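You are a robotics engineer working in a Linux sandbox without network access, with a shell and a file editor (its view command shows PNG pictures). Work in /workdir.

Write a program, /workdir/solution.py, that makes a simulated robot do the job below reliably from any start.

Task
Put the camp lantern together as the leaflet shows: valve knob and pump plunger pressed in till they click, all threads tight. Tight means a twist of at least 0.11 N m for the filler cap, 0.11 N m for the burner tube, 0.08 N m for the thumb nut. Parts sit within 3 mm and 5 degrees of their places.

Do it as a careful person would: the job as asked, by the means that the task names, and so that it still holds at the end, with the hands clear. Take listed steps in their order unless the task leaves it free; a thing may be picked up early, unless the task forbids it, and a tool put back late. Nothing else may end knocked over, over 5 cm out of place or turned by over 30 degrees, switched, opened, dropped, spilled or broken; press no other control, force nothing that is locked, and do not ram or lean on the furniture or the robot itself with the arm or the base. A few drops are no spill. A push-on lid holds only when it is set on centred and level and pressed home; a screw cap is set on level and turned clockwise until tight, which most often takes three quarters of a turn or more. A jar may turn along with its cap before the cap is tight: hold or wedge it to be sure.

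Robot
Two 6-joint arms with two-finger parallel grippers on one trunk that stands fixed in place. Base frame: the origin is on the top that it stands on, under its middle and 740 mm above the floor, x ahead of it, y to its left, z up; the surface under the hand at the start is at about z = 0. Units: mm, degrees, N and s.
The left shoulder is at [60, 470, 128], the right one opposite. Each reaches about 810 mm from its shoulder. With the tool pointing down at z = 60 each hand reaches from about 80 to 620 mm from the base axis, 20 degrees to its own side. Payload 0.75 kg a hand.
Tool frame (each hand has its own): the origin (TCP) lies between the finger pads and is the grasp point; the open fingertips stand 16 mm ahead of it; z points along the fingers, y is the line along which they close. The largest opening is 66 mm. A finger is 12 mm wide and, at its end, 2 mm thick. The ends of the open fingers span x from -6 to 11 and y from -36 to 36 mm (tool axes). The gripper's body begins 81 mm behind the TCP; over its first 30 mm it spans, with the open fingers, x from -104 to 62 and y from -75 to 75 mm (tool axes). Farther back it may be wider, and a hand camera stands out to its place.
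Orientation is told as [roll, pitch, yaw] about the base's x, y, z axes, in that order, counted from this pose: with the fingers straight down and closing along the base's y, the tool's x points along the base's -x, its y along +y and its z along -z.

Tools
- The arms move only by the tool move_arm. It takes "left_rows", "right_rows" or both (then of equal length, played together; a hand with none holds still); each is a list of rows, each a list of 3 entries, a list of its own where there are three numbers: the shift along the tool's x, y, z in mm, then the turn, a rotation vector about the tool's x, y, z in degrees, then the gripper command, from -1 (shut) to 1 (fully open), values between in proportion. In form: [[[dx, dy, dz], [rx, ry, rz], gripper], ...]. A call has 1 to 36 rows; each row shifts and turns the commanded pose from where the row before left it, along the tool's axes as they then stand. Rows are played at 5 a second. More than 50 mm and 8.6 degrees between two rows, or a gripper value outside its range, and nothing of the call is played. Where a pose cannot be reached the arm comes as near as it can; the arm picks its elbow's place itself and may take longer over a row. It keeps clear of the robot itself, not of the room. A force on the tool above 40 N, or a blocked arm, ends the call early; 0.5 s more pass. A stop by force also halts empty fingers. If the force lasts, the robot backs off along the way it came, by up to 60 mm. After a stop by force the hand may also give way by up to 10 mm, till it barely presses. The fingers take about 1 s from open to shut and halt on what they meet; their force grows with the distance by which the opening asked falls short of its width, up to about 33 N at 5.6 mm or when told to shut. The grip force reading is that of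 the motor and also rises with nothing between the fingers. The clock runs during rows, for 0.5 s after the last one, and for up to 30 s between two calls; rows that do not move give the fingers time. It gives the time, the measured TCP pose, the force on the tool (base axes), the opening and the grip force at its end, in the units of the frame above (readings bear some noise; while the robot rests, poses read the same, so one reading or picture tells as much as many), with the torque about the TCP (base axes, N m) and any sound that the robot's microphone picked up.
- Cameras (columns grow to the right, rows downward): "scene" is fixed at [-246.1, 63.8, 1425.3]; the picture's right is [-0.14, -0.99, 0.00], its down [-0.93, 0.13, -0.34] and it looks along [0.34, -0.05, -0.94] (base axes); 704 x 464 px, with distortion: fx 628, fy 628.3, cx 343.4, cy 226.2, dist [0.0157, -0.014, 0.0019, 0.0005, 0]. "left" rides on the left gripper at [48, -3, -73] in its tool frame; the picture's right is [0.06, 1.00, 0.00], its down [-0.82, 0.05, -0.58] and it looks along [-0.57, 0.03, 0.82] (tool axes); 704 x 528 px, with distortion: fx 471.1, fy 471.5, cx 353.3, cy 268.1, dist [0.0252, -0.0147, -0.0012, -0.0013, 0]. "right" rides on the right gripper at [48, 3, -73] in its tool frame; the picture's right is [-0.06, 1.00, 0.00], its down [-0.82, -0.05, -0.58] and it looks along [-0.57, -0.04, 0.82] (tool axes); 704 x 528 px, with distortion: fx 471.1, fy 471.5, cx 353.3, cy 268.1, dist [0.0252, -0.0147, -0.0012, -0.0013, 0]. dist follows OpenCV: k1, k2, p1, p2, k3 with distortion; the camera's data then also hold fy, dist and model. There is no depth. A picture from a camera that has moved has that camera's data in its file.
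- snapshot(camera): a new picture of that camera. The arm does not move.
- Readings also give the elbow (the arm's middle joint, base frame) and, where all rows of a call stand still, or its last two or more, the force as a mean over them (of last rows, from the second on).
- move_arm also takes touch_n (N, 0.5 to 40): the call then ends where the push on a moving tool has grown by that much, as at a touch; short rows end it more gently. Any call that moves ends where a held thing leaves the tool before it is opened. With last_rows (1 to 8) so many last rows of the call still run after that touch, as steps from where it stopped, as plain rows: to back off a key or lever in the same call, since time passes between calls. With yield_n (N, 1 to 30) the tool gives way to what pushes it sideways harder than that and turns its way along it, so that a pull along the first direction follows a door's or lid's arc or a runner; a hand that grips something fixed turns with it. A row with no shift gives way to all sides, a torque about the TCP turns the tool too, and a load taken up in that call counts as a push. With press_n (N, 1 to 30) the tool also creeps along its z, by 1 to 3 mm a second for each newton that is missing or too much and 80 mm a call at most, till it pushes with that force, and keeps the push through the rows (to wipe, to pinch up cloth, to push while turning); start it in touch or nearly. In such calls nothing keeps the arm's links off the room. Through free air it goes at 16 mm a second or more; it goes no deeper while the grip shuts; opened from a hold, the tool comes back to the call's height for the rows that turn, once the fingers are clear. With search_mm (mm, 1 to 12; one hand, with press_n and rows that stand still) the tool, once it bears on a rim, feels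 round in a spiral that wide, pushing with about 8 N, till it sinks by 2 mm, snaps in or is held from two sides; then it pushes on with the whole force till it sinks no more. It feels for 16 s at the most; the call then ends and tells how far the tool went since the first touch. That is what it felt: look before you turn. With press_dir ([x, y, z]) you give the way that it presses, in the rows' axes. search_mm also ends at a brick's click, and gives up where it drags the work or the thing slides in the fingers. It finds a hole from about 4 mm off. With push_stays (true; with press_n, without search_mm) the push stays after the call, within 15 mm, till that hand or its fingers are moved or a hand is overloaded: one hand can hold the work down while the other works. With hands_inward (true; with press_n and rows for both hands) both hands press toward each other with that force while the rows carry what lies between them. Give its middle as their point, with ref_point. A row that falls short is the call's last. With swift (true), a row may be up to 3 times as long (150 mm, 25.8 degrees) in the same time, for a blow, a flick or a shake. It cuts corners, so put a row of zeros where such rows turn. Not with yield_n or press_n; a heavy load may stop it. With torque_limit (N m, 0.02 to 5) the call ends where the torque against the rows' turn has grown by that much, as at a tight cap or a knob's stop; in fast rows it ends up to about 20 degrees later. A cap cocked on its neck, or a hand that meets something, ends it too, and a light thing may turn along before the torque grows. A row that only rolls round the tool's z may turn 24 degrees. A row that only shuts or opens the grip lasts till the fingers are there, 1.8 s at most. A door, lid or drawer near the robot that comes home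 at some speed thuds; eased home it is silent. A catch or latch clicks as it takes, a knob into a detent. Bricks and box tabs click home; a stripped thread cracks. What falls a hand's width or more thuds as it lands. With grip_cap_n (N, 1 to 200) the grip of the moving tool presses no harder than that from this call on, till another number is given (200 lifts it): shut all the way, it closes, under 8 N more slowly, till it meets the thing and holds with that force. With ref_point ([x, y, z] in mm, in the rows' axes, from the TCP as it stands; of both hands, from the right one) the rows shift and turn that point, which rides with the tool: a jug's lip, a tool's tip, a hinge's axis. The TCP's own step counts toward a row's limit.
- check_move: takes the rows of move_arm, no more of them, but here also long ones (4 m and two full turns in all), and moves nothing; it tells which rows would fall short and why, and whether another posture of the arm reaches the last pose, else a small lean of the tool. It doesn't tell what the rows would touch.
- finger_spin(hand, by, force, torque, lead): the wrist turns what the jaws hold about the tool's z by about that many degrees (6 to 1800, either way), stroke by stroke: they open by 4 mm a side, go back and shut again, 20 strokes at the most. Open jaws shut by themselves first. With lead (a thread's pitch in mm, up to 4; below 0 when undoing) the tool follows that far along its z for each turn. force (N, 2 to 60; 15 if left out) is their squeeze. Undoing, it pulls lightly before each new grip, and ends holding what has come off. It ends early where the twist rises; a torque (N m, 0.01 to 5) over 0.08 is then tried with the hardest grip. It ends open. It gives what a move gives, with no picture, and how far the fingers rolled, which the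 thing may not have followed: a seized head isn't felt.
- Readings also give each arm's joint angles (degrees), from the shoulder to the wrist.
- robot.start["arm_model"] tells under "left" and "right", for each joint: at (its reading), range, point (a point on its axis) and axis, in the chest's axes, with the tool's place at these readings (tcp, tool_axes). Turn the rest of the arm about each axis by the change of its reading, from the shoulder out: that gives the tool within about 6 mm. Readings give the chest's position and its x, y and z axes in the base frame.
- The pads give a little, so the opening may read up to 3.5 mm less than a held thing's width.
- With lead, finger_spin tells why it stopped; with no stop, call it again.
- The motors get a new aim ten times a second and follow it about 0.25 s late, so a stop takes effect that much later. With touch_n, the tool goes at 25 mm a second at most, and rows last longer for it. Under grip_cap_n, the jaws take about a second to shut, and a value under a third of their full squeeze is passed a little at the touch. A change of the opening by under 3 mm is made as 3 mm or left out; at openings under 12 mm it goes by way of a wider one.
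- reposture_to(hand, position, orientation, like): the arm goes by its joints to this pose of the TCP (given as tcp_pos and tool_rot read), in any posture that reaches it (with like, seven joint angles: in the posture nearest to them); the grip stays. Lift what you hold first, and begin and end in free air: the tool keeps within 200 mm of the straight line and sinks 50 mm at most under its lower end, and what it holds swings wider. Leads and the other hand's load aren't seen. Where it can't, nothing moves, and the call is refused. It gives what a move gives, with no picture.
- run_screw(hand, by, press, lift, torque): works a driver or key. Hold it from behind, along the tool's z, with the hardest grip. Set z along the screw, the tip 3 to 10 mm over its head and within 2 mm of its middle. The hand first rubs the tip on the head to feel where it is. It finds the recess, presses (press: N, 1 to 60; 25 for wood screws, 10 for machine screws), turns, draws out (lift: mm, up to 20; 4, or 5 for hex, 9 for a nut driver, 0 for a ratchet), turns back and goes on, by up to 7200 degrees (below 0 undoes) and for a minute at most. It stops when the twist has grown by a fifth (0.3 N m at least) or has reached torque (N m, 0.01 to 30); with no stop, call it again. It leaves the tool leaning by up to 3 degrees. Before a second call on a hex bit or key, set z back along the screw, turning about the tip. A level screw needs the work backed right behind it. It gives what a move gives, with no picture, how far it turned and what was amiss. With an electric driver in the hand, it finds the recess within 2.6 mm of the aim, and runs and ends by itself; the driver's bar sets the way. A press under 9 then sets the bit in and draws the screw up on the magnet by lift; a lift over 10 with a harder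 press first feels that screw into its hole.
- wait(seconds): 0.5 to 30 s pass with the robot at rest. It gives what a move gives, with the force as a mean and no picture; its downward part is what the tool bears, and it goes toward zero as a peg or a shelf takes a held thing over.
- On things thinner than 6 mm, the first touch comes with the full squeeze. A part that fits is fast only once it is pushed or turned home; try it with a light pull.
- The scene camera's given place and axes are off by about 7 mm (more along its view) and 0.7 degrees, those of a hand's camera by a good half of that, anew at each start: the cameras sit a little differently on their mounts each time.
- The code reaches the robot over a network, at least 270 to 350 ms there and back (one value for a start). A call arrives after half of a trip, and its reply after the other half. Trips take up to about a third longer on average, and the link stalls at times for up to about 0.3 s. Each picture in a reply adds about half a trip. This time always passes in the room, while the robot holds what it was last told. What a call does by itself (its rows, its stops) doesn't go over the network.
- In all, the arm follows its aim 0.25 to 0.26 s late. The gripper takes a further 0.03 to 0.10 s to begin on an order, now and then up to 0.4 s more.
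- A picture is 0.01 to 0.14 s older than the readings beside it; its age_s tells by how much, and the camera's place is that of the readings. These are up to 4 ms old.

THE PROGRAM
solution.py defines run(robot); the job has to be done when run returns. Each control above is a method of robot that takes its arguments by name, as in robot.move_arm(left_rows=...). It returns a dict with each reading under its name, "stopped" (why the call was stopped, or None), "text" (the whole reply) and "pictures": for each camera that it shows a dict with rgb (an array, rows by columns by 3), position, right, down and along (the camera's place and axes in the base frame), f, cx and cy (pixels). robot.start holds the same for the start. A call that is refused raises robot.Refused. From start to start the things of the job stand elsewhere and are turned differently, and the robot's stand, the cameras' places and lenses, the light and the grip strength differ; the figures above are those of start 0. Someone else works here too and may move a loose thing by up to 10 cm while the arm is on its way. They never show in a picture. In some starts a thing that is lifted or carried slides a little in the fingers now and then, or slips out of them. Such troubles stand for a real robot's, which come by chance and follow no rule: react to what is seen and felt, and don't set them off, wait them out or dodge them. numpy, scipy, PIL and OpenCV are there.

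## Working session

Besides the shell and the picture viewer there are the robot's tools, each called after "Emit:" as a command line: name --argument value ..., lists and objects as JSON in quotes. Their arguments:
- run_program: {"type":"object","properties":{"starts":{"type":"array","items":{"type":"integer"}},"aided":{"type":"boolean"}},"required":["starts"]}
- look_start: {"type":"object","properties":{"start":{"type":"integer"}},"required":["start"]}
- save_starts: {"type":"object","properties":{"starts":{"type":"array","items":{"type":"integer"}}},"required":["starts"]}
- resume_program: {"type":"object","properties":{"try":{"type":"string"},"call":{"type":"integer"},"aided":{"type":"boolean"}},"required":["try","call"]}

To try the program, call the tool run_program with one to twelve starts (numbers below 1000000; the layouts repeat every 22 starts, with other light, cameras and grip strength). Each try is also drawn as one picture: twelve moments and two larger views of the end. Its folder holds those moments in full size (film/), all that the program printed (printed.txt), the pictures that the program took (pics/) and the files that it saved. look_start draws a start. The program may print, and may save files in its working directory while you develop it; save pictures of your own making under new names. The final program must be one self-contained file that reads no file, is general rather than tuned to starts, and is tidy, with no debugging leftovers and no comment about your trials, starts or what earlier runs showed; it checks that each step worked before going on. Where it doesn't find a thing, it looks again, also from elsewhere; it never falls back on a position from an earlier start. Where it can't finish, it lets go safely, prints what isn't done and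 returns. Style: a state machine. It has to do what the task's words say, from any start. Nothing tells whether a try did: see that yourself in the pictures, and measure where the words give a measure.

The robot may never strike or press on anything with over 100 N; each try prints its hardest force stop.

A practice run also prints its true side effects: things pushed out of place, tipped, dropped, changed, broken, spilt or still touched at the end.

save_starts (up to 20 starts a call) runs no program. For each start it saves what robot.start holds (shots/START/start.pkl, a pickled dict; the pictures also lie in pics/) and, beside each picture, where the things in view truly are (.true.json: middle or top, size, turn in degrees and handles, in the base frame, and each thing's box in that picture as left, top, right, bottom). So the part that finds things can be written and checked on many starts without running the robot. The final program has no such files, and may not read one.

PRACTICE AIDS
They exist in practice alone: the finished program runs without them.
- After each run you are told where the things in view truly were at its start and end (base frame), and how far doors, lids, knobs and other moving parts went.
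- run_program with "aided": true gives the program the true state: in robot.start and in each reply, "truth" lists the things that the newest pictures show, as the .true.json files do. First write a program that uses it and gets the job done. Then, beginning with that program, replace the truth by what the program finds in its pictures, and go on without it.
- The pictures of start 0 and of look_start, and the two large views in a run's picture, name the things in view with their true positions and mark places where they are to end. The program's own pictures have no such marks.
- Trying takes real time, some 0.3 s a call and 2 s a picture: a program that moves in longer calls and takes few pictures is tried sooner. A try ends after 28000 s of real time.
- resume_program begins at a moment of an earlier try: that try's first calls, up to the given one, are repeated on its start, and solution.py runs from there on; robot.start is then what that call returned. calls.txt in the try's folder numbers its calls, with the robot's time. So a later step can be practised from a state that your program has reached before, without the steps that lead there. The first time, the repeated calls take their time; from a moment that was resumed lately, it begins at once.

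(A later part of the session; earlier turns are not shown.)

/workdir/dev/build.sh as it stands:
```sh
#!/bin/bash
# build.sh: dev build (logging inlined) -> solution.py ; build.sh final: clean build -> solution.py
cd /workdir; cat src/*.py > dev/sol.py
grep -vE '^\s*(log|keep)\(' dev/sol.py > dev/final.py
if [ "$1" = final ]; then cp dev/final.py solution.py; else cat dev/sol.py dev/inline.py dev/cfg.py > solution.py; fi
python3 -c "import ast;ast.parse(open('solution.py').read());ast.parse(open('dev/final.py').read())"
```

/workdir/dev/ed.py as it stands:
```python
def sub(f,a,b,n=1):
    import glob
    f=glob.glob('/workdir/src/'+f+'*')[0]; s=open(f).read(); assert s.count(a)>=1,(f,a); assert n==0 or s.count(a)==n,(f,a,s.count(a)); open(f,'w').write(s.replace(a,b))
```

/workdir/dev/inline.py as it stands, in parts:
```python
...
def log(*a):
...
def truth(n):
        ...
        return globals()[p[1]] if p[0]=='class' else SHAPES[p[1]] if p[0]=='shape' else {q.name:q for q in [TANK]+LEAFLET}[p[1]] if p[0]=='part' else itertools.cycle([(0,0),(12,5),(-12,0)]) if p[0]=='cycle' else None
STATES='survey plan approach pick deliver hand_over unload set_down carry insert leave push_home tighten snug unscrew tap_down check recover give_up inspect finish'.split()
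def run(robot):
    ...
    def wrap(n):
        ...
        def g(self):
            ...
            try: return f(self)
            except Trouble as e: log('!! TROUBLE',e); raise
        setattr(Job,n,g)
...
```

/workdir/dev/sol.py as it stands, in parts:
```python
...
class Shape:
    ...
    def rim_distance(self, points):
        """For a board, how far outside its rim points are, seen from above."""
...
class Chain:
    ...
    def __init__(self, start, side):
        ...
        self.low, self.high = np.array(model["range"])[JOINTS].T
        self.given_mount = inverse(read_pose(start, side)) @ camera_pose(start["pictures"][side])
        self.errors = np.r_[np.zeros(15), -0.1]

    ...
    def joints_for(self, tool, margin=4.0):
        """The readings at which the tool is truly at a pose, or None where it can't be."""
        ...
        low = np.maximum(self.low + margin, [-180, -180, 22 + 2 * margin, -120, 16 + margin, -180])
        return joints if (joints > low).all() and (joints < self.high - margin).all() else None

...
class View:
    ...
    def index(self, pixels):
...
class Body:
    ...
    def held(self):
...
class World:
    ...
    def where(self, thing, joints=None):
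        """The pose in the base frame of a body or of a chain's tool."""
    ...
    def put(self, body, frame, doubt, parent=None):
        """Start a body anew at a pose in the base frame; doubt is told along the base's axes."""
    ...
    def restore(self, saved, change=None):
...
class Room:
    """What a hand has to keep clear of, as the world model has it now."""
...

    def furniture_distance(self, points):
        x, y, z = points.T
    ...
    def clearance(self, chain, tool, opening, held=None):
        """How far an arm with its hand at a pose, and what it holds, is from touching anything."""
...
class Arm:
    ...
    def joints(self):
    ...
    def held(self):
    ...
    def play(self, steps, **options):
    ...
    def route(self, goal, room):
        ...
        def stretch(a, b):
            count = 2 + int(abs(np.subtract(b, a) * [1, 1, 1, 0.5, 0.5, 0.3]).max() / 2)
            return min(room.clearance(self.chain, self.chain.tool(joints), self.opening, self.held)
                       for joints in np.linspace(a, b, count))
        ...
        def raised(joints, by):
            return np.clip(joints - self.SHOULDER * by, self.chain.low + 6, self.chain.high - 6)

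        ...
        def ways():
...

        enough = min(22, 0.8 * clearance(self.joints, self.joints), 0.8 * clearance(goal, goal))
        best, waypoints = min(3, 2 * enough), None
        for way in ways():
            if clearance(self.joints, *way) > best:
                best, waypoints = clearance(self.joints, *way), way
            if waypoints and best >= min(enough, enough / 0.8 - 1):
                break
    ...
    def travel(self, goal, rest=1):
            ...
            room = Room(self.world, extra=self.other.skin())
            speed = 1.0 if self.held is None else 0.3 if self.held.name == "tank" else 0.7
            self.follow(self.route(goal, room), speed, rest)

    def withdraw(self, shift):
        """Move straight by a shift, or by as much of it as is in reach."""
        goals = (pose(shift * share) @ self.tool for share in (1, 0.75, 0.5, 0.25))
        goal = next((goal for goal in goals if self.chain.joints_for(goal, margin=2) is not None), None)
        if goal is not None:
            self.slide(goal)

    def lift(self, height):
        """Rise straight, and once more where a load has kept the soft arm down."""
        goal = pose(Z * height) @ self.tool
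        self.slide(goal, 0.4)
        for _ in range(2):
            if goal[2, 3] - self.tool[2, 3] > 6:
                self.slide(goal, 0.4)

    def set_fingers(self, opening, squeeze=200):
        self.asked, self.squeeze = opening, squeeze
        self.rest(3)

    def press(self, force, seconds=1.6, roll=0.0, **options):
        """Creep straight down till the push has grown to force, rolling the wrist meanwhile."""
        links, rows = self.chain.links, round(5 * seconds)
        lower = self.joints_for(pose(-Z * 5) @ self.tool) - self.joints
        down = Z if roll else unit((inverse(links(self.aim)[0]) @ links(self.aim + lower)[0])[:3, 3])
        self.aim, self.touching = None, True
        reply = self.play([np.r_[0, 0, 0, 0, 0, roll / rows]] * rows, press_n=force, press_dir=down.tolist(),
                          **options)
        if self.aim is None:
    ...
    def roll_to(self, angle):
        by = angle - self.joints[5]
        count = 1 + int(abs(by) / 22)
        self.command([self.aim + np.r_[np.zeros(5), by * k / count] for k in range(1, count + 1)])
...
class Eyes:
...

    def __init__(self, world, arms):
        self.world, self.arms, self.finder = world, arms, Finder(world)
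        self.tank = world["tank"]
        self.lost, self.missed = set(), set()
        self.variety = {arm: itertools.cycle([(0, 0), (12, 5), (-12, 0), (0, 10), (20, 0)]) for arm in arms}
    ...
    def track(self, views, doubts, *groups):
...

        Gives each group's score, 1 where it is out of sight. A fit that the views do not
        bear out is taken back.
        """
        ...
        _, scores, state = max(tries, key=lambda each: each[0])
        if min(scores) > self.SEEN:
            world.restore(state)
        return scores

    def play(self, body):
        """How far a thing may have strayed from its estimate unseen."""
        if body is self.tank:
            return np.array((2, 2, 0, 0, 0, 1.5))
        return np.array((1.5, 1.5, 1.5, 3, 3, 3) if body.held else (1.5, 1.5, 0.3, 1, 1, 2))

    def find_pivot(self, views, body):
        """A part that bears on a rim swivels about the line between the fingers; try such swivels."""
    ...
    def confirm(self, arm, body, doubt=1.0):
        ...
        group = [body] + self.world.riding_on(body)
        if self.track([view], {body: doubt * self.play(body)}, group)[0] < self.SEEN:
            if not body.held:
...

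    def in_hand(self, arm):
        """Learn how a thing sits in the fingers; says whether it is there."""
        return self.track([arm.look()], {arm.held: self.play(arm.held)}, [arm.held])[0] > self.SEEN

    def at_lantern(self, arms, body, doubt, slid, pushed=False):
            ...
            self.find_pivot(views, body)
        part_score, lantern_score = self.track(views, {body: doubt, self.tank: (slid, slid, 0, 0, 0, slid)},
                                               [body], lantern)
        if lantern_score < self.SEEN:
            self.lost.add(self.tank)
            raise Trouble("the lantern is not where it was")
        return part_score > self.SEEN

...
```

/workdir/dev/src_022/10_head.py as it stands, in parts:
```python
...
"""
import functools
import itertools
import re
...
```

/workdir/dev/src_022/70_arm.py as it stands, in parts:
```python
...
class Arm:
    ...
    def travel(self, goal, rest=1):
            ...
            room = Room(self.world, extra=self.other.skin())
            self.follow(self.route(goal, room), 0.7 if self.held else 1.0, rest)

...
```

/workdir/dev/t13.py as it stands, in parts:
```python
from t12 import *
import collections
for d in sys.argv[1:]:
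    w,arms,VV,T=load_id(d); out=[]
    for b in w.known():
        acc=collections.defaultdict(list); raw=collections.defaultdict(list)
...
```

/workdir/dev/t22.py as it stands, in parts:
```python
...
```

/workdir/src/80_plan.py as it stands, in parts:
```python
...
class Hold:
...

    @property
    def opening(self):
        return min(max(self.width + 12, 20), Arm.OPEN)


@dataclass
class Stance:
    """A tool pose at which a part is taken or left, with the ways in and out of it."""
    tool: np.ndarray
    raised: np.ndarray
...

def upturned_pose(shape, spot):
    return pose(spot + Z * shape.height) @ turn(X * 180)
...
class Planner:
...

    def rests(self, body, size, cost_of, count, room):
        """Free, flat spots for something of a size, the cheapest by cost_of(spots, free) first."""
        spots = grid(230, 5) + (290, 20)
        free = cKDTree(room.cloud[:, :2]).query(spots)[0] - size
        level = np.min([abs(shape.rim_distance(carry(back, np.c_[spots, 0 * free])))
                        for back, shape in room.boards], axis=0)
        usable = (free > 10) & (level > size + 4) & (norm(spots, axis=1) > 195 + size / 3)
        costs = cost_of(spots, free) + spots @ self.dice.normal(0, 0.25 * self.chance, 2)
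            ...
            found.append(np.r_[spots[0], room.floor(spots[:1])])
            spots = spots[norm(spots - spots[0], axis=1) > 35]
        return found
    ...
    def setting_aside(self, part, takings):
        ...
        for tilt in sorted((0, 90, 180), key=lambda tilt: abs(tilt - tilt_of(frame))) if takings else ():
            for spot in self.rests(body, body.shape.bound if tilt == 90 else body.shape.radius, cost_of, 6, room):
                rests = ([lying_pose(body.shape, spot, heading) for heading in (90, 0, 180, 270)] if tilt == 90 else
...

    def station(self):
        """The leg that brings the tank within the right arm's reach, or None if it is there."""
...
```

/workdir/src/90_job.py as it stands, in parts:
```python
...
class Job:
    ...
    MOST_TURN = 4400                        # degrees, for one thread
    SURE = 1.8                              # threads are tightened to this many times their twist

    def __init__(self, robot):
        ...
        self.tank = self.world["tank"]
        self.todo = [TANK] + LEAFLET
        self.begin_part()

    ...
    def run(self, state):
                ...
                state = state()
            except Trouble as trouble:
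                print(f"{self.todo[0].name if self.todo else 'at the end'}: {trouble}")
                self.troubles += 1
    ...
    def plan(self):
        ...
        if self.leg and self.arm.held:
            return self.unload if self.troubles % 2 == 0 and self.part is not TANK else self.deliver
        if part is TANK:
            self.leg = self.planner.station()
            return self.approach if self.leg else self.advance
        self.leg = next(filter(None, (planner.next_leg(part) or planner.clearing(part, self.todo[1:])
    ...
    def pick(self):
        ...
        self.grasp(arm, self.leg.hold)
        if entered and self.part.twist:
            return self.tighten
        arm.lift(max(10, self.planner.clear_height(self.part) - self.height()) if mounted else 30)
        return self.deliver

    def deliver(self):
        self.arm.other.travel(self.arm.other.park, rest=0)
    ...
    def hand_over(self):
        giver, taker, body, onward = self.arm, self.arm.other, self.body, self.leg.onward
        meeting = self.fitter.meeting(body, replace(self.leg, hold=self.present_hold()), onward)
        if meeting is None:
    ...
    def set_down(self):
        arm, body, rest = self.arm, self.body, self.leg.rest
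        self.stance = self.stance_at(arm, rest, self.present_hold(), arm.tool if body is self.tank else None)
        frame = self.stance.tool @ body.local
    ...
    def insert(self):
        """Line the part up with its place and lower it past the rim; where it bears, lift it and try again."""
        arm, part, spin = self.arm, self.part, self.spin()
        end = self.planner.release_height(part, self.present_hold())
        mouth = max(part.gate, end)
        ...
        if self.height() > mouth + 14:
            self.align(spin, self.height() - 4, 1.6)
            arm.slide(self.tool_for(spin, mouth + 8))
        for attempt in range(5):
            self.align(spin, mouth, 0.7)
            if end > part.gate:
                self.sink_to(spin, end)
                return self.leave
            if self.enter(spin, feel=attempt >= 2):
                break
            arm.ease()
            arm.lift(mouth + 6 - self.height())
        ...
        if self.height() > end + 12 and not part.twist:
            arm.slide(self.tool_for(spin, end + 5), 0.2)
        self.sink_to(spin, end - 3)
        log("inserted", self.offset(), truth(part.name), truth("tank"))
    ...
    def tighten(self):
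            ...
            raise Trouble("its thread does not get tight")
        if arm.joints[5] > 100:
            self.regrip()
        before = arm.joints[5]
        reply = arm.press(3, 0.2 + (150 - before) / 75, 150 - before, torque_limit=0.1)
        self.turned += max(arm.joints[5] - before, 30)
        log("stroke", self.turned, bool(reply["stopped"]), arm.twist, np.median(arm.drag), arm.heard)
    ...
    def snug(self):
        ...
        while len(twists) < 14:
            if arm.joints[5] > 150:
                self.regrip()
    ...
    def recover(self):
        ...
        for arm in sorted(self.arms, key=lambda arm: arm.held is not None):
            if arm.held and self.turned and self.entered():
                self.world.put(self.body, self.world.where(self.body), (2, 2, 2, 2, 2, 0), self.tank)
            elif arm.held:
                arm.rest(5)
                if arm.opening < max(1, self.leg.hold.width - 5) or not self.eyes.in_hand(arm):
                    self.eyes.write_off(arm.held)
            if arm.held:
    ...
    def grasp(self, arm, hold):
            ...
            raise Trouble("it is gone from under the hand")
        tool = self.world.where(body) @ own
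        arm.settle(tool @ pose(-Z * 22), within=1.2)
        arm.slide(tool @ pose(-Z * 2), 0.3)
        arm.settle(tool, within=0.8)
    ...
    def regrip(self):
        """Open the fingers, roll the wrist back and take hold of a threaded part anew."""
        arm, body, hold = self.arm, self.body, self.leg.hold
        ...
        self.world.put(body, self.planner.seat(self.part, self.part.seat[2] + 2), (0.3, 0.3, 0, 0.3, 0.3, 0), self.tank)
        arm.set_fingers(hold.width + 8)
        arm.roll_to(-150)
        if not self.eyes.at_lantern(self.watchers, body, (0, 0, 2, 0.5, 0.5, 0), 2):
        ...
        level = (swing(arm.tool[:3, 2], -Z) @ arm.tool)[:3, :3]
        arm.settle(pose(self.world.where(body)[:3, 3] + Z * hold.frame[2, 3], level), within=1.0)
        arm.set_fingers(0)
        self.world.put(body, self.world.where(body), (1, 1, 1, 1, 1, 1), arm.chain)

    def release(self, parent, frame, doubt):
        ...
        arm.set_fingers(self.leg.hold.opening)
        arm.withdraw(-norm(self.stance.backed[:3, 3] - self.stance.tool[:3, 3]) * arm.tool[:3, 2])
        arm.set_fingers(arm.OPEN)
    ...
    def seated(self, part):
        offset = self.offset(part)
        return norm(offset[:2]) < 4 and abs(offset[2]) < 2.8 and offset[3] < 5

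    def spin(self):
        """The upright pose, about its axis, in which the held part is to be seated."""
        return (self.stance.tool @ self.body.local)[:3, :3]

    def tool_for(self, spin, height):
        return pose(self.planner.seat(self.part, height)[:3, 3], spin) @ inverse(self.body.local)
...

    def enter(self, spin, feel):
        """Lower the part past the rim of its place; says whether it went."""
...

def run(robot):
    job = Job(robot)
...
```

```bash
cd /workdir; sed -n '/"burner pan": /,/"burner tube": /p; /"lantern globe": /,/"lantern hood": /p' src/20_shapes.py; cd dev; python3 t22.py 024_start56 0.62 792 793 802 803 804 805 807 808;  awk '$1>=793 && $1<=803' ../runs/024_start56/log.txt | cut -c1-100 | head; python3 cl.py 024_start56 794 801 | cut -c1-100
```

```text
    "burner pan": Shape(
        56, 14,
        Lathe([(4.6, 0), (56, 0), (56, 11.5), (53.6, 11.5), (53.6, 2.5), (40, 2.5), (40, 6), (38, 6),
               (38, 2.5), (14, 2.5), (14, 14), (4.6, 14), (4.6, 1)], "SSSSSSSSSSS-", soft=(6, 8))),
    "burner tube": Shape(
    "lantern globe": Shape(
        44, 100, Lathe([(41, 0), (44, 0), (44, 100), (41, 100), (41, 1)], "----"),
        clear=True, either_way=True),
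    "globe guard": Shape(
        51, 94,
        Lathe([(47.7, 81), (47.7, 80), (51, 80), (51, 94), (47.7, 94), (47.7, 81)], "-SSSS"),
        Lathe([(47.7, 0), (51, 0), (51, 14), (47.7, 14), (47.7, 1)], "SSSS"), either_way=True),
    "lantern hood": Shape(
 793  1400s track lantern globe 1 (0.69 0.68) (0.80 4.26)
 793  1400s aligned [0.1 -0.1] [-0.5 -1.4 152.4 0.1] [295.0, -138.0] z[266.0, 368.0] y-71.0 t1
 803  1415s track lantern globe 1 (0.29 0.59) (0.95 5.75)
 803  1415s track lantern globe 4 (0.28 0.59) (0.95 5.74)
 803  1415s !! TROUBLE it is not in the fingers as it should be
 803  1415s == recover lantern globe 1658s
794  right_rows: 11  [267.6 -131.1 221.1] [56.7 -0.2 0.0 92.5 3.7 76.4 0.4] [6.8 11.0 3.9] [-0.17 0.
795  right_rows: 2  [267.0 -131.9 219.6] [56.9 -0.3 0.0 92.8 3.4 76.4 1.4] [9.5 12.8 2.5] [0.23 0.05
796  right_rows: 2  [265.8 -133.3 219.6] [56.9 -0.4 0.0 92.8 3.4 76.8 1.8] [2.4 3.6 -5.5] [0.1 0.09 
797  right_rows: 2  [266.1 -133.0 221.1] [57.0 -0.6 0.0 92.8 3.1 76.7 1.8] [0.9 0.9 -6.7] [-0.2 0.31
798  right_rows: 2  [265.9 -130.6 224.2] [57.2 -0.8 0.0 92.7 3.1 76.1 1.7] [4.4 3.6 -4.5] [-0.11 0.3
799  right_rows: 2  [266.7 -131.1 224.2] [57.1 -0.9 0.0 92.7 3.2 76.0 1.7] [7.8 12.8 3.7] [-0.22 0.1
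800  right_rows: 2  [267.0 -131.8 223.2] [57.1 -0.9 0.0 93.0 3.0 75.9 1.7] [7.3 10.6 1.7] [0.25 0.05
801  right_rows: 2  [266.2 -132.3 223.0] [57.0 -0.9 0.0 93.0 3.1 76.1 1.7] [6.1 10.6 1.5] [0.2 -0.15Traceback (most recent call last):
  File "/workdir/dev/t22.py", line 6, in <module>
    n,*c=a.split(':'); f=glob.glob('../runs/%s/o%04d*.jpg'%(run,int(n)))[0]; im=cv2.imread(f)
                         ~~~~~~~~~~~~~~~~~~~~~~~~~~~~~~~~~~~~~~~~~~~~~~~^^^
IndexError: list index out of range
```

View /workdir/dev/a.png

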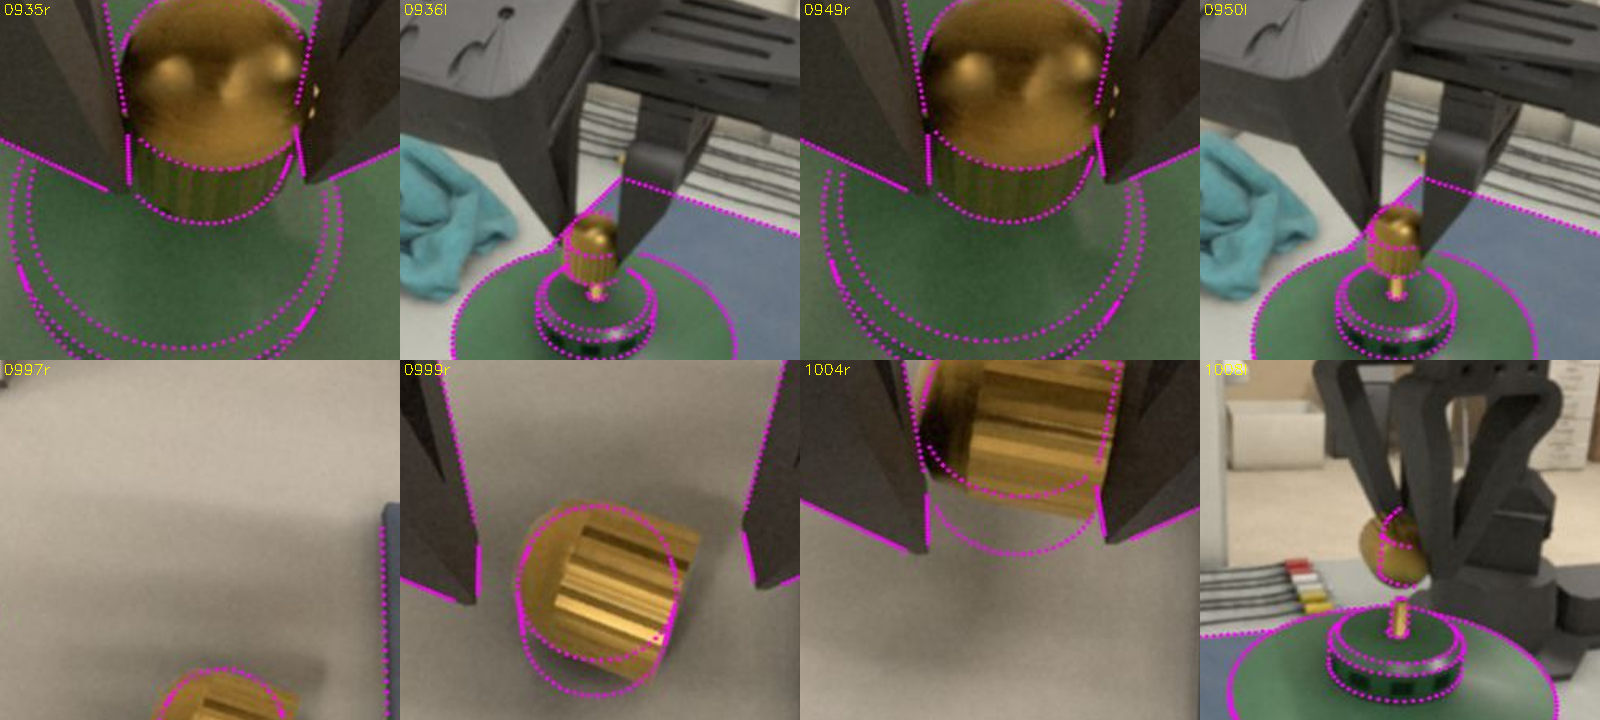

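```bash
cd /workdir/dev; python3 t22.py 024_start56 0.68 792 793 802 803; grep -E "track lantern globe 1" ../runs/024_start{46,53,61}/log.txt ../runs/023_start51/log.txt | sed -E 's/.*start([0-9]+).*globe 1 /\1/' | awk '{k=substr($0,1,2); if(k!=p)printf "\n%s ",k; p=k; printf "%s ",substr($0,3)}' | cut -c1-420
```

```text
46 (0.69) (0.68) (0.71) (0.60) (0.53) (0.26) (0.59 0.67) (0.83 4.77) (0.67 0.68) (0.82 4.41) (0.46 0.64) (1.00 5.92) (0.48 0.66) (0.98 5.90) (0.52 0.67) (1.69 6.01) 
53 (0.63) (0.58) (0.66) (0.39) (0.56) (0.22) (0.63 0.70) (0.82 4.07) (0.66 0.69) (0.81 4.07) (0.44 0.66) (0.97 5.41) (0.43 0.67) (0.96 5.40) (0.48 0.65) (0.95 5.39) (0.43 0.66) (0.96 5.35) (0.43 0.67) (0.96 5.36) (0.42 0.67) (0.97 5.37) (0.41 0.66) (0.97 5.37) (0.46 0.66) (0.96 5.37) (0.42 0.66) (0.96 5.34) (0.41 0.66) (0.96 5.34) (0.48 0.65) (0.95 5.35) (0.44 0.66) (0.96 5.38) (0.41 0.67) (0.97 5.36) (0.48 0.65) (0.
61 (0.54) (0.70) (0.48) (0.48) (0.45) (0.24) (0.61 0.71) (0.82 4.69) (0.65 0.71) (0.81 4.69) (0.43 0.65) (0.98 6.42) (0.39 0.65) (0.97 6.49) (0.53 0.68) (1.68 6.29) 
51 (0.65) (0.73) (0.65) (0.50) (0.53) (0.25) (0.67 0.70) (0.70 4.27) (0.61 0.69) (0.71 4.27) (0.45 0.67) (1.03 5.79) (0.46 0.67) (1.04 5.79) (0.45 0.70) (1.63 5.61) 
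```

View /workdir/dev/a.png

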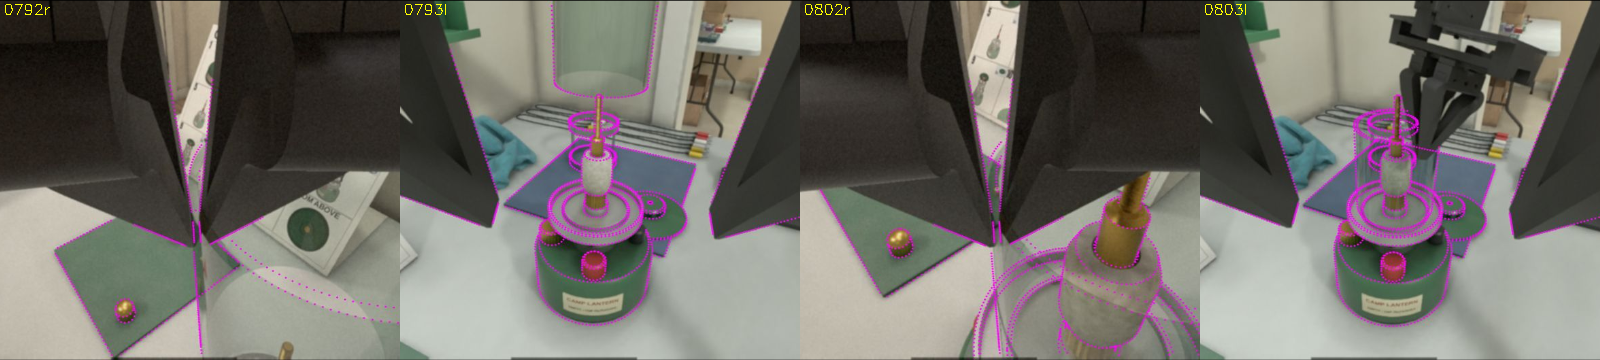

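```bash
cd /workdir; for a in "46 263" "61 245"; do set -- $a; awk -v n=$2 '$1>=n-14 && $1<=n+1' runs/024_start$1/log.txt | grep -Ev " sink | track " | sed -E 's/^ *//; s/ +/ /g; s/\.0([],])/\1/g' | cut -c1-110 | tail -6; python3 dev/cl.py 024_start$1 $(($2-3)) $2 | grep -v snap | cut -c1-110| tail -2; done; cat runs/024_start{45,46,53,56,61}/log.txt runs/023_start51/log.txt runs/022_start*/log.txt | awk '/ == /{st=$4} / track /&&(st=="approach"||st=="pick"||st=="set_down"||st=="deliver"){n=$5; if($6==1){s=$7; gsub(/[()]/,"",s); k=(st=="deliver"?"hand ":"")n; a[k]=a[k]" "int(s*100)}} END{for(k in a){n=split(a[k],v," "); m=asort(v); printf "%s n=%d:", k,n; for(i=1;i<=6&&i<=n;i++)printf " %s",v[i]; print " med",v[int(n/2)+1]}}' 2>&1 | sort | head -30
```

```text
262 471s stroke 30 False 0.06 0.05 ()
262 471s == tighten filler cap 808s
263 473s stroke 60 False 0.04 0.05 ()
263 473s == tighten filler cap 811s
263 473s !! TROUBLE the left arm cannot reach a pose
263 473s == recover filler cap 811s
262  left_rows: 10  press_n: 3  torque_limit: 0.1 [294.8 -28.6 94.0] [64.9 45.0 0.0 45.9 -0.4 89.9 -132.3] [-2
263  left_rows: 20  press_n: 3  torque_limit: 0.1 [294.4 -29.6 93.5] [65.0 44.8 0.0 46.3 -0.3 89.4 -175.0] [4.
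242 418s inserted [-0.4 0.4 3.7 1.6] [311, -35] z[74, 93] y-101.0 t0 [304, -87] z[0, 140] y-97.0 t0
242 418s == tighten filler cap 755s
243 423s stroke 30 True -0.43 0.05 ()
243 423s == snug filler cap 763s
245 425s !! TROUBLE the left arm cannot reach a pose
245 425s == recover filler cap 766s
244  left_rows: 1  press_n: 3  [310.9 -38.1 91.5] [63.6 51.3 0.0 34.5 0.4 95.3 -170.8] [12.0 -26.4 9.5] [0.44 
245  left_rows: 1  press_n: 3  [310.8 -37.8 91.5] [63.6 51.3 0.0 34.5 0.3 95.4 -174.8] [10.9 -23.1 11.0] [0.21
cap n=47: 1 65 75 75 76 76 med 83
collar n=34: 71 71 71 72 72 72 med 81
globe n=15: -1 40 48 51 54 54 med 60
guard n=12: 43 54 54 55 56 66 med 67
hand cap n=16: 42 73 77 78 79 79 med 83
hand collar n=16: 60 64 71 72 72 72 med 75
hand globe n=8: 35 37 40 40 45 53 med 45
hand guard n=5: 28 42 52 57 65 med 52
hand hood n=4: 68 70 76 80 med 76
hand knob n=15: 60 62 72 74 75 77 med 79
hand mantle n=10: 63 65 66 69 71 74 med 74
hand nut n=17: 28 31 33 34 35 42 med 70
hand pan n=7: 55 60 61 63 64 65 med 63
hand plunger n=22: 32 61 62 63 64 67 med 73
hand tube n=15: 63 67 68 71 72 73 med 74
hood n=8: 66 66 67 69 70 72 med 70
knob n=45: 65 72 73 74 75 78 med 84
mantle n=17: 43 66 66 74 75 77 med 80
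nut n=36: 30 33 35 35 36 40 med 73
pan n=14: 50 51 59 61 64 65 med 67
plunger n=28: 61 62 62 64 64 64 med 68
tube n=46: 67 68 69 74 74 74 med 80
```

```bash
cd /workdir; cp -r src dev/src_024; cat src/10_head.py | sed -n 1,40p; cat > /tmp/e1.py <<'E'
import sys; sys.path.insert(0,'dev')
from ed import sub
# joint limit by the body
sub('30','''        self.given_mount =''','''        self.high[0] = min(self.high[0], 76)        # beyond this the shoulder meets the robot's body
        self.given_mount =''')
sub('30','''        return joints if (joints > low).all() and (joints < self.high - margin).all() else None''',
'''        high = self.high - margin * np.array([0.4, 1, 1, 1, 1, 1])
        return joints if (joints > low).all() and (joints < high).all() else None''')
# arm
sub('70','''    @property
    def tool(self):
        return self.world.where(self.chain)
''','''    @property
    def roll(self):
        """The last joint's angle, counted clockwise as seen from behind the hand."""
        return self.joints[5] * self.chain.signs[5]

    @property
    def tool(self):
        return self.world.where(self.chain)
''')
sub('70','''        by = angle - self.joints[5]
''','''        by = (angle - self.roll) * self.chain.signs[5]
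''')
sub('70','''self.chain.tool(joints), self.opening, self.held)''','''self.chain.tool(joints), self.opening, self.held)''')
sub('70','''self.chain.low + 6, self.chain.high - 6)''','''self.chain.low + 2, self.chain.high - 1)''')
sub('70','''        enough = min(22, 0.8 * clearance(self.joints, self.joints), 0.8 * clearance(goal, goal))
        best, waypoints = min(3, 2 * enough), None
''','''        at_ends = min(clearance(self.joints, self.joints), clearance(goal, goal))
        enough, best, waypoints = min(0.8 * at_ends, at_ends - 1), min(3, at_ends - 3), None
''')
sub('70','''            if waypoints and best >= min(enough, enough / 0.8 - 1):''','''            if best >= enough:''')
sub('70','''            speed = 1.0 if self.held is None else 0.3 if self.held.name == "tank" else 0.7
            self.follow(self.route(goal, room), speed, rest)''','''            self.follow(self.route(goal, room), 0.7 if self.held else 1.0, rest)''')
sub('70','''for share in (1, 0.75, 0.5, 0.25))''','''for share in np.linspace(1, 0.1, 10))''')
sub('70','''    def lift(self, height):
        """Rise straight, and once more where a load has kept the soft arm down."""
        goal = pose(Z * height) @ self.tool
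        self.slide(goal, 0.4)
        for _ in range(2):
            if goal[2, 3] - self.tool[2, 3] > 6:
                self.slide(goal, 0.4)
''','''    def lift(self, height):
        """Rise straight, and once more where a load has kept the soft arm down."""
        goal = self.tool[2, 3] + height
        self.withdraw(Z * height, 0.4)
        if goal - self.tool[2, 3] > 6:
            self.withdraw(Z * (goal - self.tool[2, 3]), 0.4)

    def haul(self, tool):
        """Draw something heavy over the table in short stretches, as far toward a pose as it goes."""
        stalls = 0
        while stalls < 3:
            before, step = self.tool, step_of(inverse(self.tool) @ tool)
            length = norm(step * [1, 1, 1, 2, 2, 2])
            if length < 6:
                return
            with contextlib.suppress(Trouble):      # the joints' friction alone can set off the force stop
                self.slide(before @ motion(step * min(1, 25 / length)), 0.15, rest=0)
            stalls += norm(step_of(inverse(self.tool) @ tool) * [1, 1, 1, 2, 2, 2]) > length - 2
            log("haul", step_of(inverse(self.tool) @ tool), stalls)
''')
sub('70','''    def withdraw(self, shift):''','''    def withdraw(self, shift, speed=0.5):''')
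sub('70','''        if goal is not None:
            self.slide(goal)''','''        if goal is not None:
            self.slide(goal, speed)''')
sub('10','''import functools
''','''import collections
import contextlib
import functools
''')
# room
sub('60','''    def furniture_distance(self, points):''','''    def leeway(self, spots):
        """How far spots on the table are from any thing, and from any board's edge."""
        edges = [abs(shape.rim_distance(carry(back, np.c_[spots, np.zeros(len(spots))]))) for back, shape in self.boards]
        return cKDTree(self.cloud[:, :2]).query(spots)[0], np.min([np.full(len(spots), np.inf), *edges], axis=0)

    def furniture_distance(self, points):''')
# planner
sub('80','''        free = cKDTree(room.cloud[:, :2]).query(spots)[0] - size
        level = np.min([abs(shape.rim_distance(carry(back, np.c_[spots, 0 * free])))
                        for back, shape in room.boards], axis=0)
        usable = (free > 10) & (level > size + 4) & (norm(spots, axis=1) > 195 + size / 3)''',
'''        free, level = np.array(room.leeway(spots)) - size
        usable = (free > 10) & (level > 4) & (norm(spots, axis=1) > 195 + size / 3)''')
s=open('src/80_plan.py').read(); i=s.index('    def station(self):')
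s=s[:i]+'''    def serves(self, frame, spare):
        """Whether the right hand can stand upright over all that is pressed or turned, with some reach to spare."""
        arm = self.arms[0]
        spots = [carry(frame, (*part.seat[:2], part.gate + part.grips[0][0] + 14))
                 for part in LEAFLET if part.clicks or part.twist]
        return all(arm.chain.joints_for(hand_pose(spot, arm.heading_to(spot)) @ pose(-X * spare)) is not None
                   for spot in spots)

    def station(self):
        """The leg that slides the tank to where the right hand can work on it, or None if there is no need or way."""
        shoulder, frame = self.arms[0].chain.shoulder[:2], self.world.where(self.tank)
        if self.serves(frame, 12):
            return None
        room, radius = Room(self.world, without=self.lantern()), self.tank.shape.radius
        takings = self.takings(TANK, Room(self.world, self.lantern(), [self.tank]))

        def cost_of(spots, free):
            return (2 * np.maximum(norm(spots - shoulder, axis=1), 440) - np.minimum(free, 40)
                    + 0.8 * norm(spots - frame[:2, 3], axis=1))

        spots = self.rests(self.tank, radius, cost_of, 10, room)
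        for spare, angle, spot in itertools.product((16, 8, 0), (0, -25, 25, -50, 50), spots):
            if self.serves(frame, max(0, spare - 8)):
                return None
            rest = pose(spot, (turn(Z * angle) @ frame)[:3, :3])
            gaps = np.min(room.leeway(np.linspace(frame[:2, 3], spot[:2], 20)), axis=0) - radius
            if gaps.min() > min(gaps[0], 4) - 1 and self.serves(rest, spare):
                return self.shifting(self.tank, takings, rest, room)
        return None

'''
open('src/80_plan.py','w').write(s)
# job
sub('90','''        self.todo = [TANK] + LEAFLET
''','''        self.todo = [TANK, *LEAFLET[:3], TANK, *LEAFLET[3:]]    # the tank can be slid till the collar hides its post
''')
sub('90','''            except Trouble as trouble:
                print(f"{self.todo[0].name if''','''            except Exception as trouble:
                print(f"{self.todo[0].name if''')
sub('90','''            except Trouble as trouble:
                print(f"while letting go''','''            except Exception as trouble:
                print(f"while letting go''')
sub('90','''            return self.unload if self.troubles % 2 == 0 and self.part is not TANK else self.deliver
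        if part is TANK:
            self.leg = self.planner.station()
''','''            return self.unload if self.troubles % 2 == 0 else self.deliver
        if part is TANK:
            self.leg = self.planner.station() if self.plans < 6 else None
''')
sub('90','''        if entered and self.part.twist:
            return self.tighten
''','''        if body is self.tank:
            return self.slide_tank
        if entered and self.part.twist:
            return self.tighten
''')
sub('90','''    def deliver(self):''','''    def slide_tank(self):
        """The tank is too heavy to carry, so it is drawn over the table by its post."""
        arm = self.arm
        arm.haul(self.leg.rest @ inverse(self.tank.local))
        self.release(None, standing(self.world.where(self.tank)), (3, 3, 0.05, 0.02, 0.02, 5))
        self.eyes.confirm(arm, self.tank)
        return self.plan

    def deliver(self):''')
sub('90','''self.present_hold(), arm.tool if body is self.tank else None)''','''self.present_hold())''')
sub('80','''def upturned_pose(''','''def standing(frame):
    """The pose upright on the table that is nearest to a given one."""
    return pose(frame[:3, 3] * [1, 1, 0], (swing(frame[:3, 2], Z) @ frame)[:3, :3])


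def upturned_pose(''')
sub('90','''            if arm.held and self.turned and self.entered():''','''            if arm.held is self.tank:
                self.world.put(self.tank, standing(self.world.where(self.tank)), (3, 3, 0.05, 0.02, 0.02, 5))
            elif arm.held and self.turned and self.entered():''')
sub('90','''            if arm.held:
                if self.part is TANK:
                    arm.withdraw(Z * 20)
                elif norm(self.offset()[:2]) < 30''','''            if arm.held:
                if norm(self.offset()[:2]) < 30''')
sub('90','''not self.eyes.in_hand(arm):
                    self.eyes.write_off''','''not self.eyes.in_hand(arm, pushed=True):
                    self.eyes.write_off''')
sub('85','''    def in_hand(self, arm):
        """Learn how a thing sits in the fingers; says whether it is there."""
        return self.track([arm.look()], {arm.held: self.play(arm.held)}, [arm.held])[0] > self.SEEN
''','''    def in_hand(self, arm, pushed=False):
        """Learn how a thing sits in the fingers; says whether it is there."""
        views = [arm.look()]
        if pushed:
            self.find_pivot(views, arm.held)
        return self.track(views, {arm.held: self.play(arm.held)}, [arm.held])[0]
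''')
sub('85','''        Gives each group's score, 1 where it is out of sight. A fit that the views do not
        bear out is taken back.''','''        Says for each group whether it is there or out of sight. A fit that the views do not
        bear out is taken back.''')
sub('85','''        if min(scores) > self.SEEN:
            world.restore(state)
        return scores
''','''        there = [self.convincing(group, score) for group, score in zip(groups, scores)]
        if all(there):
            world.restore(state)
        return there

    def convincing(self, group, score):
        """Whether a score will do. Less is asked of glass and wire, and of what has often been doubted."""
        first = group[0]
        wanted = max(self.SEEN, 0.44 - 0.04 * self.doubted[first]) if len(group) == 1 else self.SEEN
        if score > wanted * self.FAINT.get(first.name, 1):
            return True
        self.doubted[first] += 1
        return False
''')
sub('85','''
    def __init__(self, world, arms):''','''    FAINT = {"lantern globe": 0.55, "globe guard": 0.7, "tank": 0.8}

    def __init__(self, world, arms):''')
sub('85','''        self.lost, self.missed = set(), set()''','''        self.lost, self.missed, self.doubted = set(), set(), collections.Counter()''')
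sub('85','''        if self.track([view], {body: doubt * self.play(body)}, group)[0] < self.SEEN:''','''        if not self.track([view], {body: doubt * self.play(body)}, group)[0]:''')
sub('85','''        part_score, lantern_score = self.track(views, {body: doubt, self.tank: (slid, slid, 0, 0, 0, slid)},
                                               [body], lantern)
        if lantern_score < self.SEEN:''','''        doubts = {body: doubt, self.tank: (slid, slid, 0, 0, 0, slid)}
        part_there, lantern_there = self.track(views, doubts, [body], lantern)
        if not lantern_there:''')
sub('85','''        return part_score > self.SEEN''','''        return part_there''')
# insertion aims
sub('90','''    SURE = 1.8 ''','''    # Where a part is aimed in one attempt after another, in case the cameras are a little off.
    AIMS = [(0, 0, 0), (0, 0, 0), (1.7, 0, 0), (-1.7, 0, 0), (0, 1.7, 0), (0, -1.7, 0)]
    SURE = 1.8 ''')
sub('90','''        arm, part, spin = self.arm, self.part, self.spin()
''','''        arm, part, aim = self.arm, self.part, self.spin()
''')
sub('90','''            self.align(spin, self.height() - 4, 1.6)
            arm.slide(self.tool_for(spin, mouth + 8))
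        for attempt in range(5):
            self.align(spin, mouth, 0.7)
            if end > part.gate:
                self.sink_to(spin, end)
                return self.leave
            if self.enter(spin, feel=attempt >= 2):
                break
''','''            self.align(aim, self.height() - 4, 1.6)
            arm.slide(self.tool_for(aim, mouth + 8))
        for shift in self.AIMS:
            aim = pose(carry(turn(Z * (arm.heading_to(arm.tool[:3, 3]) + 45 * self.troubles)), shift)) @ self.spin()
            self.align(aim, mouth, 0.7)
            if end > part.gate:
                self.sink_to(aim, end)
                return self.leave
            self.sink_to(aim, part.gate - 5)
            log("lowered", self.offset())
            self.watch(shifted=0.7, slid=1, pushed=True)
            log("entered", self.offset(), truth(self.part.name), truth("tank"))
            if self.entered():
                break
''')
sub('90','''            arm.slide(self.tool_for(spin, end + 5), 0.2)
        self.sink_to(spin, end - 3)''','''            arm.slide(self.tool_for(aim, end + 5), 0.2)
        self.sink_to(aim, end - 3)''')
s=open('src/90_job.py').read(); i=s.index('    def enter(self'); j=s.index('def run(robot)')
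s=s[:i].rstrip()+'\n\n\n'+s[j:]; i=s.index('    def tool_for(')
s=s[:i]+s[i:].replace('spin','aim'); open('src/90_job.py','w').write(s)
sub('90','''        return (self.stance.tool @ self.body.local)[:3, :3]''','''        return pose(rot=(self.stance.tool @ self.body.local)[:3, :3])''')
sub('90','''        return pose(self.planner.seat(self.part, height)[:3, 3], aim) @ inverse''','''        return pose(self.planner.seat(self.part, height)[:3, 3]) @ aim @ inverse''')
# threads
sub('90','''        if arm.joints[5] > 100:
            self.regrip()
        before = arm.joints[5]''','''        if arm.roll > 100:
            self.regrip()
        before = arm.roll''')
sub('90','''max(arm.joints[5] - before, 30)''','''max(arm.roll - before, 30)''')
sub('90','''            if arm.joints[5] > 150:''','''            if arm.roll > 150:''')
sub('90','''        tool = self.world.where(body) @ own
        arm.settle(tool @ pose(-Z * 22), within=1.2)
        arm.slide''','''        self.close_on(arm, self.world.where(body) @ own, hold)

    def close_on(self, arm, tool, hold):
        """Go down on the part from just over it, and shut the fingers."""
        body = self.body
        arm.settle(tool @ pose(Z * max(-22, (inverse(tool) @ arm.tool)[2, 3])), within=1.2)
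        arm.slide''')
sub('90','''        """Open the fingers, roll the wrist back and take hold of a threaded part anew."""''','''        """Let go of a threaded part, roll the wrist back above it and take hold anew."""''')
sub('90','''        arm.set_fingers(hold.width + 8)
        arm.roll_to(-150)''','''        arm.set_fingers(hold.opening + 2)
        arm.withdraw(Z * 25)
        arm.roll_to(-150)''')
sub('90','''        arm.settle(pose(self.world.where(body)[:3, 3] + Z * hold.frame[2, 3], level), within=1.0)
        arm.set_fingers(0)
        self.world.put(body, self.world.where(body), (1, 1, 1, 1, 1, 1), arm.chain)
''','''        self.close_on(arm, pose(self.world.where(body)[:3, 3] + Z * hold.frame[2, 3], level), hold)
''')
sub('90','''        arm.withdraw(-norm(self.stance.backed[:3, 3] - self.stance.tool[:3, 3]) * arm.tool[:3, 2])''',
'''        arm.withdraw(-(norm(self.stance.backed[:3, 3] - self.stance.tool[:3, 3]) + 8) * arm.tool[:3, 2])''')
sub('90','''norm(offset[:2]) < 4 and abs(offset[2]) < 2.8''','''norm(offset[:2]) < 3 and abs(offset[2]) < 2.8''')
E
python3 /tmp/e1.py; sed -i "s/^STATES='survey plan approach pick /STATES='survey plan approach pick slide_tank /; s/            except Trouble as e: log('!! TROUBLE',e); raise/            except Trouble as e: log('!! TROUBLE',e); raise\n            except Exception: log('!! TROUBLE BUG',traceback.format_exc()[-700:]); raise/" dev/inline.py; : > dev/cfg.py; dev/build.sh; cd dev; sed -i 's/^for L in .*/for L in range(22):/; s/^sheet.*//; s/    print(L,t,.*/    print(L,t[:2],"%.0f"%norm(t[:2]-(60,-470)),leg and (leg.arm.side,leg.rest[:2,3],"%.0f"%norm(leg.rest[:2,3]-(60,-470)),"turn %.0f"%angle_between(leg.rest[:3,0],w.where(w["tank"])[:3,0]),"lean %.0f"%(180-tilt_of(leg.hold.frame))), "" if leg else pl.serves(w.where(w["tank"]),12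))/' t21.py; OMP_NUM_THREADS=1 python3 t21.py
```

```text
"""Assemble the camp lantern in the order of its leaflet.

The parts are found by fitting the outlines of their known shapes to the hand
cameras' pictures. The same fit calibrates both arms, whose readings are off by
millimetres and degrees. The right hand builds the lantern; the left hand
passes it what lies out of its reach. Units: mm, degrees, N, s.
"""
import functools
import itertools
import re
from dataclasses import dataclass, replace

import cv2
import numpy as np
from scipy.spatial import cKDTree
from scipy.spatial.transform import Rotation

RAD = np.pi / 180
X, Y, Z = np.eye(3)
norm = np.linalg.norm


# ---------------------------------------------------------------- rigid motions

def pose(pos=(0, 0, 0), rot=None):
    out = np.eye(4)
    out[:3, 3] = pos
    if rot is not None:
        out[:3, :3] = rot
    return out


def turn(vector):
    """The pose that turns by a rotation vector given in degrees."""
    return pose(rot=cv2.Rodrigues(np.asarray(vector, float) * RAD)[0])


def inverse(frame):
    return pose(-frame[:3, :3].T @ frame[:3, 3], frame[:3, :3].T)

0 [283. -91.] 440 None True
1 [234. -97.] 412 None True
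2 [306. -82.] 459 None True
3 [ 381. -106.] 485 ('right', array([ 340., -130.]), '440', 'turn 0', 'lean 0') 
4 [355.   1.] 556 ('right', array([255., -30.]), '481', 'turn 0', 'lean 15') 
5 [305. -91.] 451 None True
6 [ 333. -102.] 458 None True
7 [322. -96.] 457 None True
8 [346. -92.] 474 ('right', array([ 320., -115.]), '440', 'turn 0', 'lean 0') 
9 [394. -73.] 519 ('right', array([ 320., -115.]), '440', 'turn 0', 'lean 0') 
10 [345. -99.] 468 None True
11 [393. -93.] 503 ('right', array([ 320., -115.]), '440', 'turn 0', 'lean 0') 
12 [365. -90.] 487 ('right', array([ 340., -130.]), '440', 'turn 0', 'lean 0') 
13 [386. -97.] 495 ('right', array([ 340., -130.]), '440', 'turn 0', 'lean 0') 
14 [341. -92.] 471 None False
15 [312. -78.] 466 None True
16 [352. -84.] 484 ('right', array([ 300., -100.]), '441', 'turn 0', 'lean 0') 
17 [304. -87.] 454 None True
18 [379. -86.] 499 ('right', array([ 320., -115.]), '440', 'turn 0', 'lean 0') 
19 [400. -99.] 503 ('right', array([ 335., -125.]), '441', 'turn 0', 'lean 0') 
20 [306. -82.] 459 None True
21 [401.   7.] 586 ('left', array([220., -40.]), '459', 'turn 25', 'lean 15') 
```

```bash
cd /workdir; cat > /tmp/e2.py <<'E'
import sys; sys.path.insert(0,'dev')
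from ed import sub
sub('80','def rests(self, body, size, cost_of, count, room):','def rests(self, size, cost_of, count, room, apart=35):')
sub('80','norm(spots - spots[0], axis=1) > 35]','norm(spots - spots[0], axis=1) > apart]')
sub('80','spots = self.rests(self.tank, radius, cost_of, 10, room)','spots = self.rests(radius, cost_of, 150, room, apart=1)')
s=open('src/80_plan.py').read(); s=s.replace('self.rests(body, ','self.rests('); open('src/80_plan.py','w').write(s)
sub('80','''        for spare, angle, spot in itertools.product((16, 8, 0), (0, -25, 25, -50, 50), spots):
            if self.serves(frame, max(0, spare - 8)):
                return None
            rest = pose(spot, (turn(Z * angle) @ frame)[:3, :3])
            gaps = np.min(room.leeway(np.linspace(frame[:2, 3], spot[:2], 20)), axis=0) - radius
            if gaps.min() > min(gaps[0], 4) - 1 and self.serves(rest, spare):
                return self.shifting(self.tank, takings, rest, room)
        return None
''','''        ways = np.linspace(frame[:2, 3], np.reshape(spots, (-1, 3))[:, :2], 20)
        gaps = np.min(room.leeway(ways.reshape(-1, 2)), axis=0).reshape(20, -1) - radius
        spots = list(itertools.compress(spots, gaps.min(0) > np.minimum(gaps[0], 4) - 1))
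        for spare, angle in itertools.product((16, 8, 0), (0, -25, 25, -50, 50)):
            if self.serves(frame, max(0, spare - 6)):
                break
            for rest in (pose(spot, (turn(Z * angle) @ frame)[:3, :3]) for spot in spots):
                if self.serves(rest, spare):
                    return self.shifting(self.tank, takings, rest, room)
        return None
''')
sub('80','''        if self.serves(frame, 12):
            return None
        room, radius''','''        room, radius''')
sub('80','''        takings = self.takings(TANK, Room(self.world, self.lantern(), [self.tank]))

''','''
''')
sub('80','''                    return self.shifting(self.tank, takings, rest, room)
''','''                    takings = self.takings(TANK, Room(self.world, self.lantern(), [self.tank]))
                    return self.shifting(self.tank, takings, rest, room)
''')
E
python3 /tmp/e2.py; dev/build.sh; cd dev; time OMP_NUM_THREADS=1 python3 t21.py | grep -v "None True"; cat t5.py | head -30
```

```text
3 [ 381. -106.] 485 ('right', array([ 340., -130.]), '440', 'turn 0', 'lean 0') 
4 [355.   1.] 556 ('right', array([240., -30.]), '475', 'turn 0', 'lean 15') 
8 [346. -92.] 474 ('right', array([ 320., -115.]), '440', 'turn 0', 'lean 0') 
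9 [394. -73.] 519 ('right', array([ 320., -115.]), '440', 'turn 0', 'lean 0') 
11 [393. -93.] 503 ('right', array([ 320., -115.]), '440', 'turn 0', 'lean 0') 
12 [365. -90.] 487 ('right', array([ 340., -130.]), '440', 'turn 0', 'lean 0') 
13 [386. -97.] 495 ('right', array([ 340., -130.]), '440', 'turn 0', 'lean 0') 
14 [341. -92.] 471 None False
16 [352. -84.] 484 ('right', array([ 300., -100.]), '441', 'turn 0', 'lean 0') 
18 [379. -86.] 499 ('right', array([ 320., -115.]), '440', 'turn 0', 'lean 0') 
19 [400. -99.] 503 ('right', array([ 335., -125.]), '441', 'turn 0', 'lean 0') 
21 [401.   7.] 586 ('left', array([235., -40.]), '464', 'turn 0', 'lean 15') 
from tools import *
LAST=int(sys.argv[1])
for st in map(int,sys.argv[2:]):
    w,arms,T=true_world(st); P=Planner(w,arms,1); F=Planner(w,arms,0); t0=time.time(); out=[]
    tank=w['tank']; sh=arms[0].chain.shoulder[:2]; r=norm(w.middle(tank)[:2]-sh); leg=P.station()
    if leg: out.append('tank %d->%d %s'%(r,norm(leg.rest[:2,3]-sh),leg.arm.side[0]+'%.0f'%leg.cost)); w.put(tank,leg.rest,[1]*6)
    for i,part in enumerate(LEAFLET[:LAST]):
        b=w[part.name]; o=part.name.split()[1][:4]+':'
        if not b.known: out.append(o+'?'); continue
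        for k in range(6):
            leg=P.next_leg(part) or P.clearing(part,LEAFLET[i+1:])
            if not leg: o+='~'; leg=F.next_leg(part) or F.clearing(part,LEAFLET[i+1:])
            if not leg: o+='FAIL'; break
            lean=round(np.arctan2(-leg.hold.frame[0,2],-leg.hold.frame[2,2])/RAD)
            if leg.part is not part: o+='[%s]'%leg.part.name.split()[1]
            o+='%s%s(%.0f)'%(leg.arm.side[0],'%+d'%lean if lean else '',leg.cost)
            if leg.onward: o+='=>'+leg.onward.arm.side[0]+'@%d'%(leg.hold.frame@[0,0,7,1])[2]
            if leg.rest is None: break
            o+='>'; w.put(w[leg.part.name],leg.rest,[1]*6)
        w.put(b,P.seat(part),[1]*6,tank); out.append(o)
    print(st,'%.0fs'%(time.time()-t0),' '.join(out),flush=True)
real	0m5.639s
user	0m5.477s
sys	0m0.098s
```

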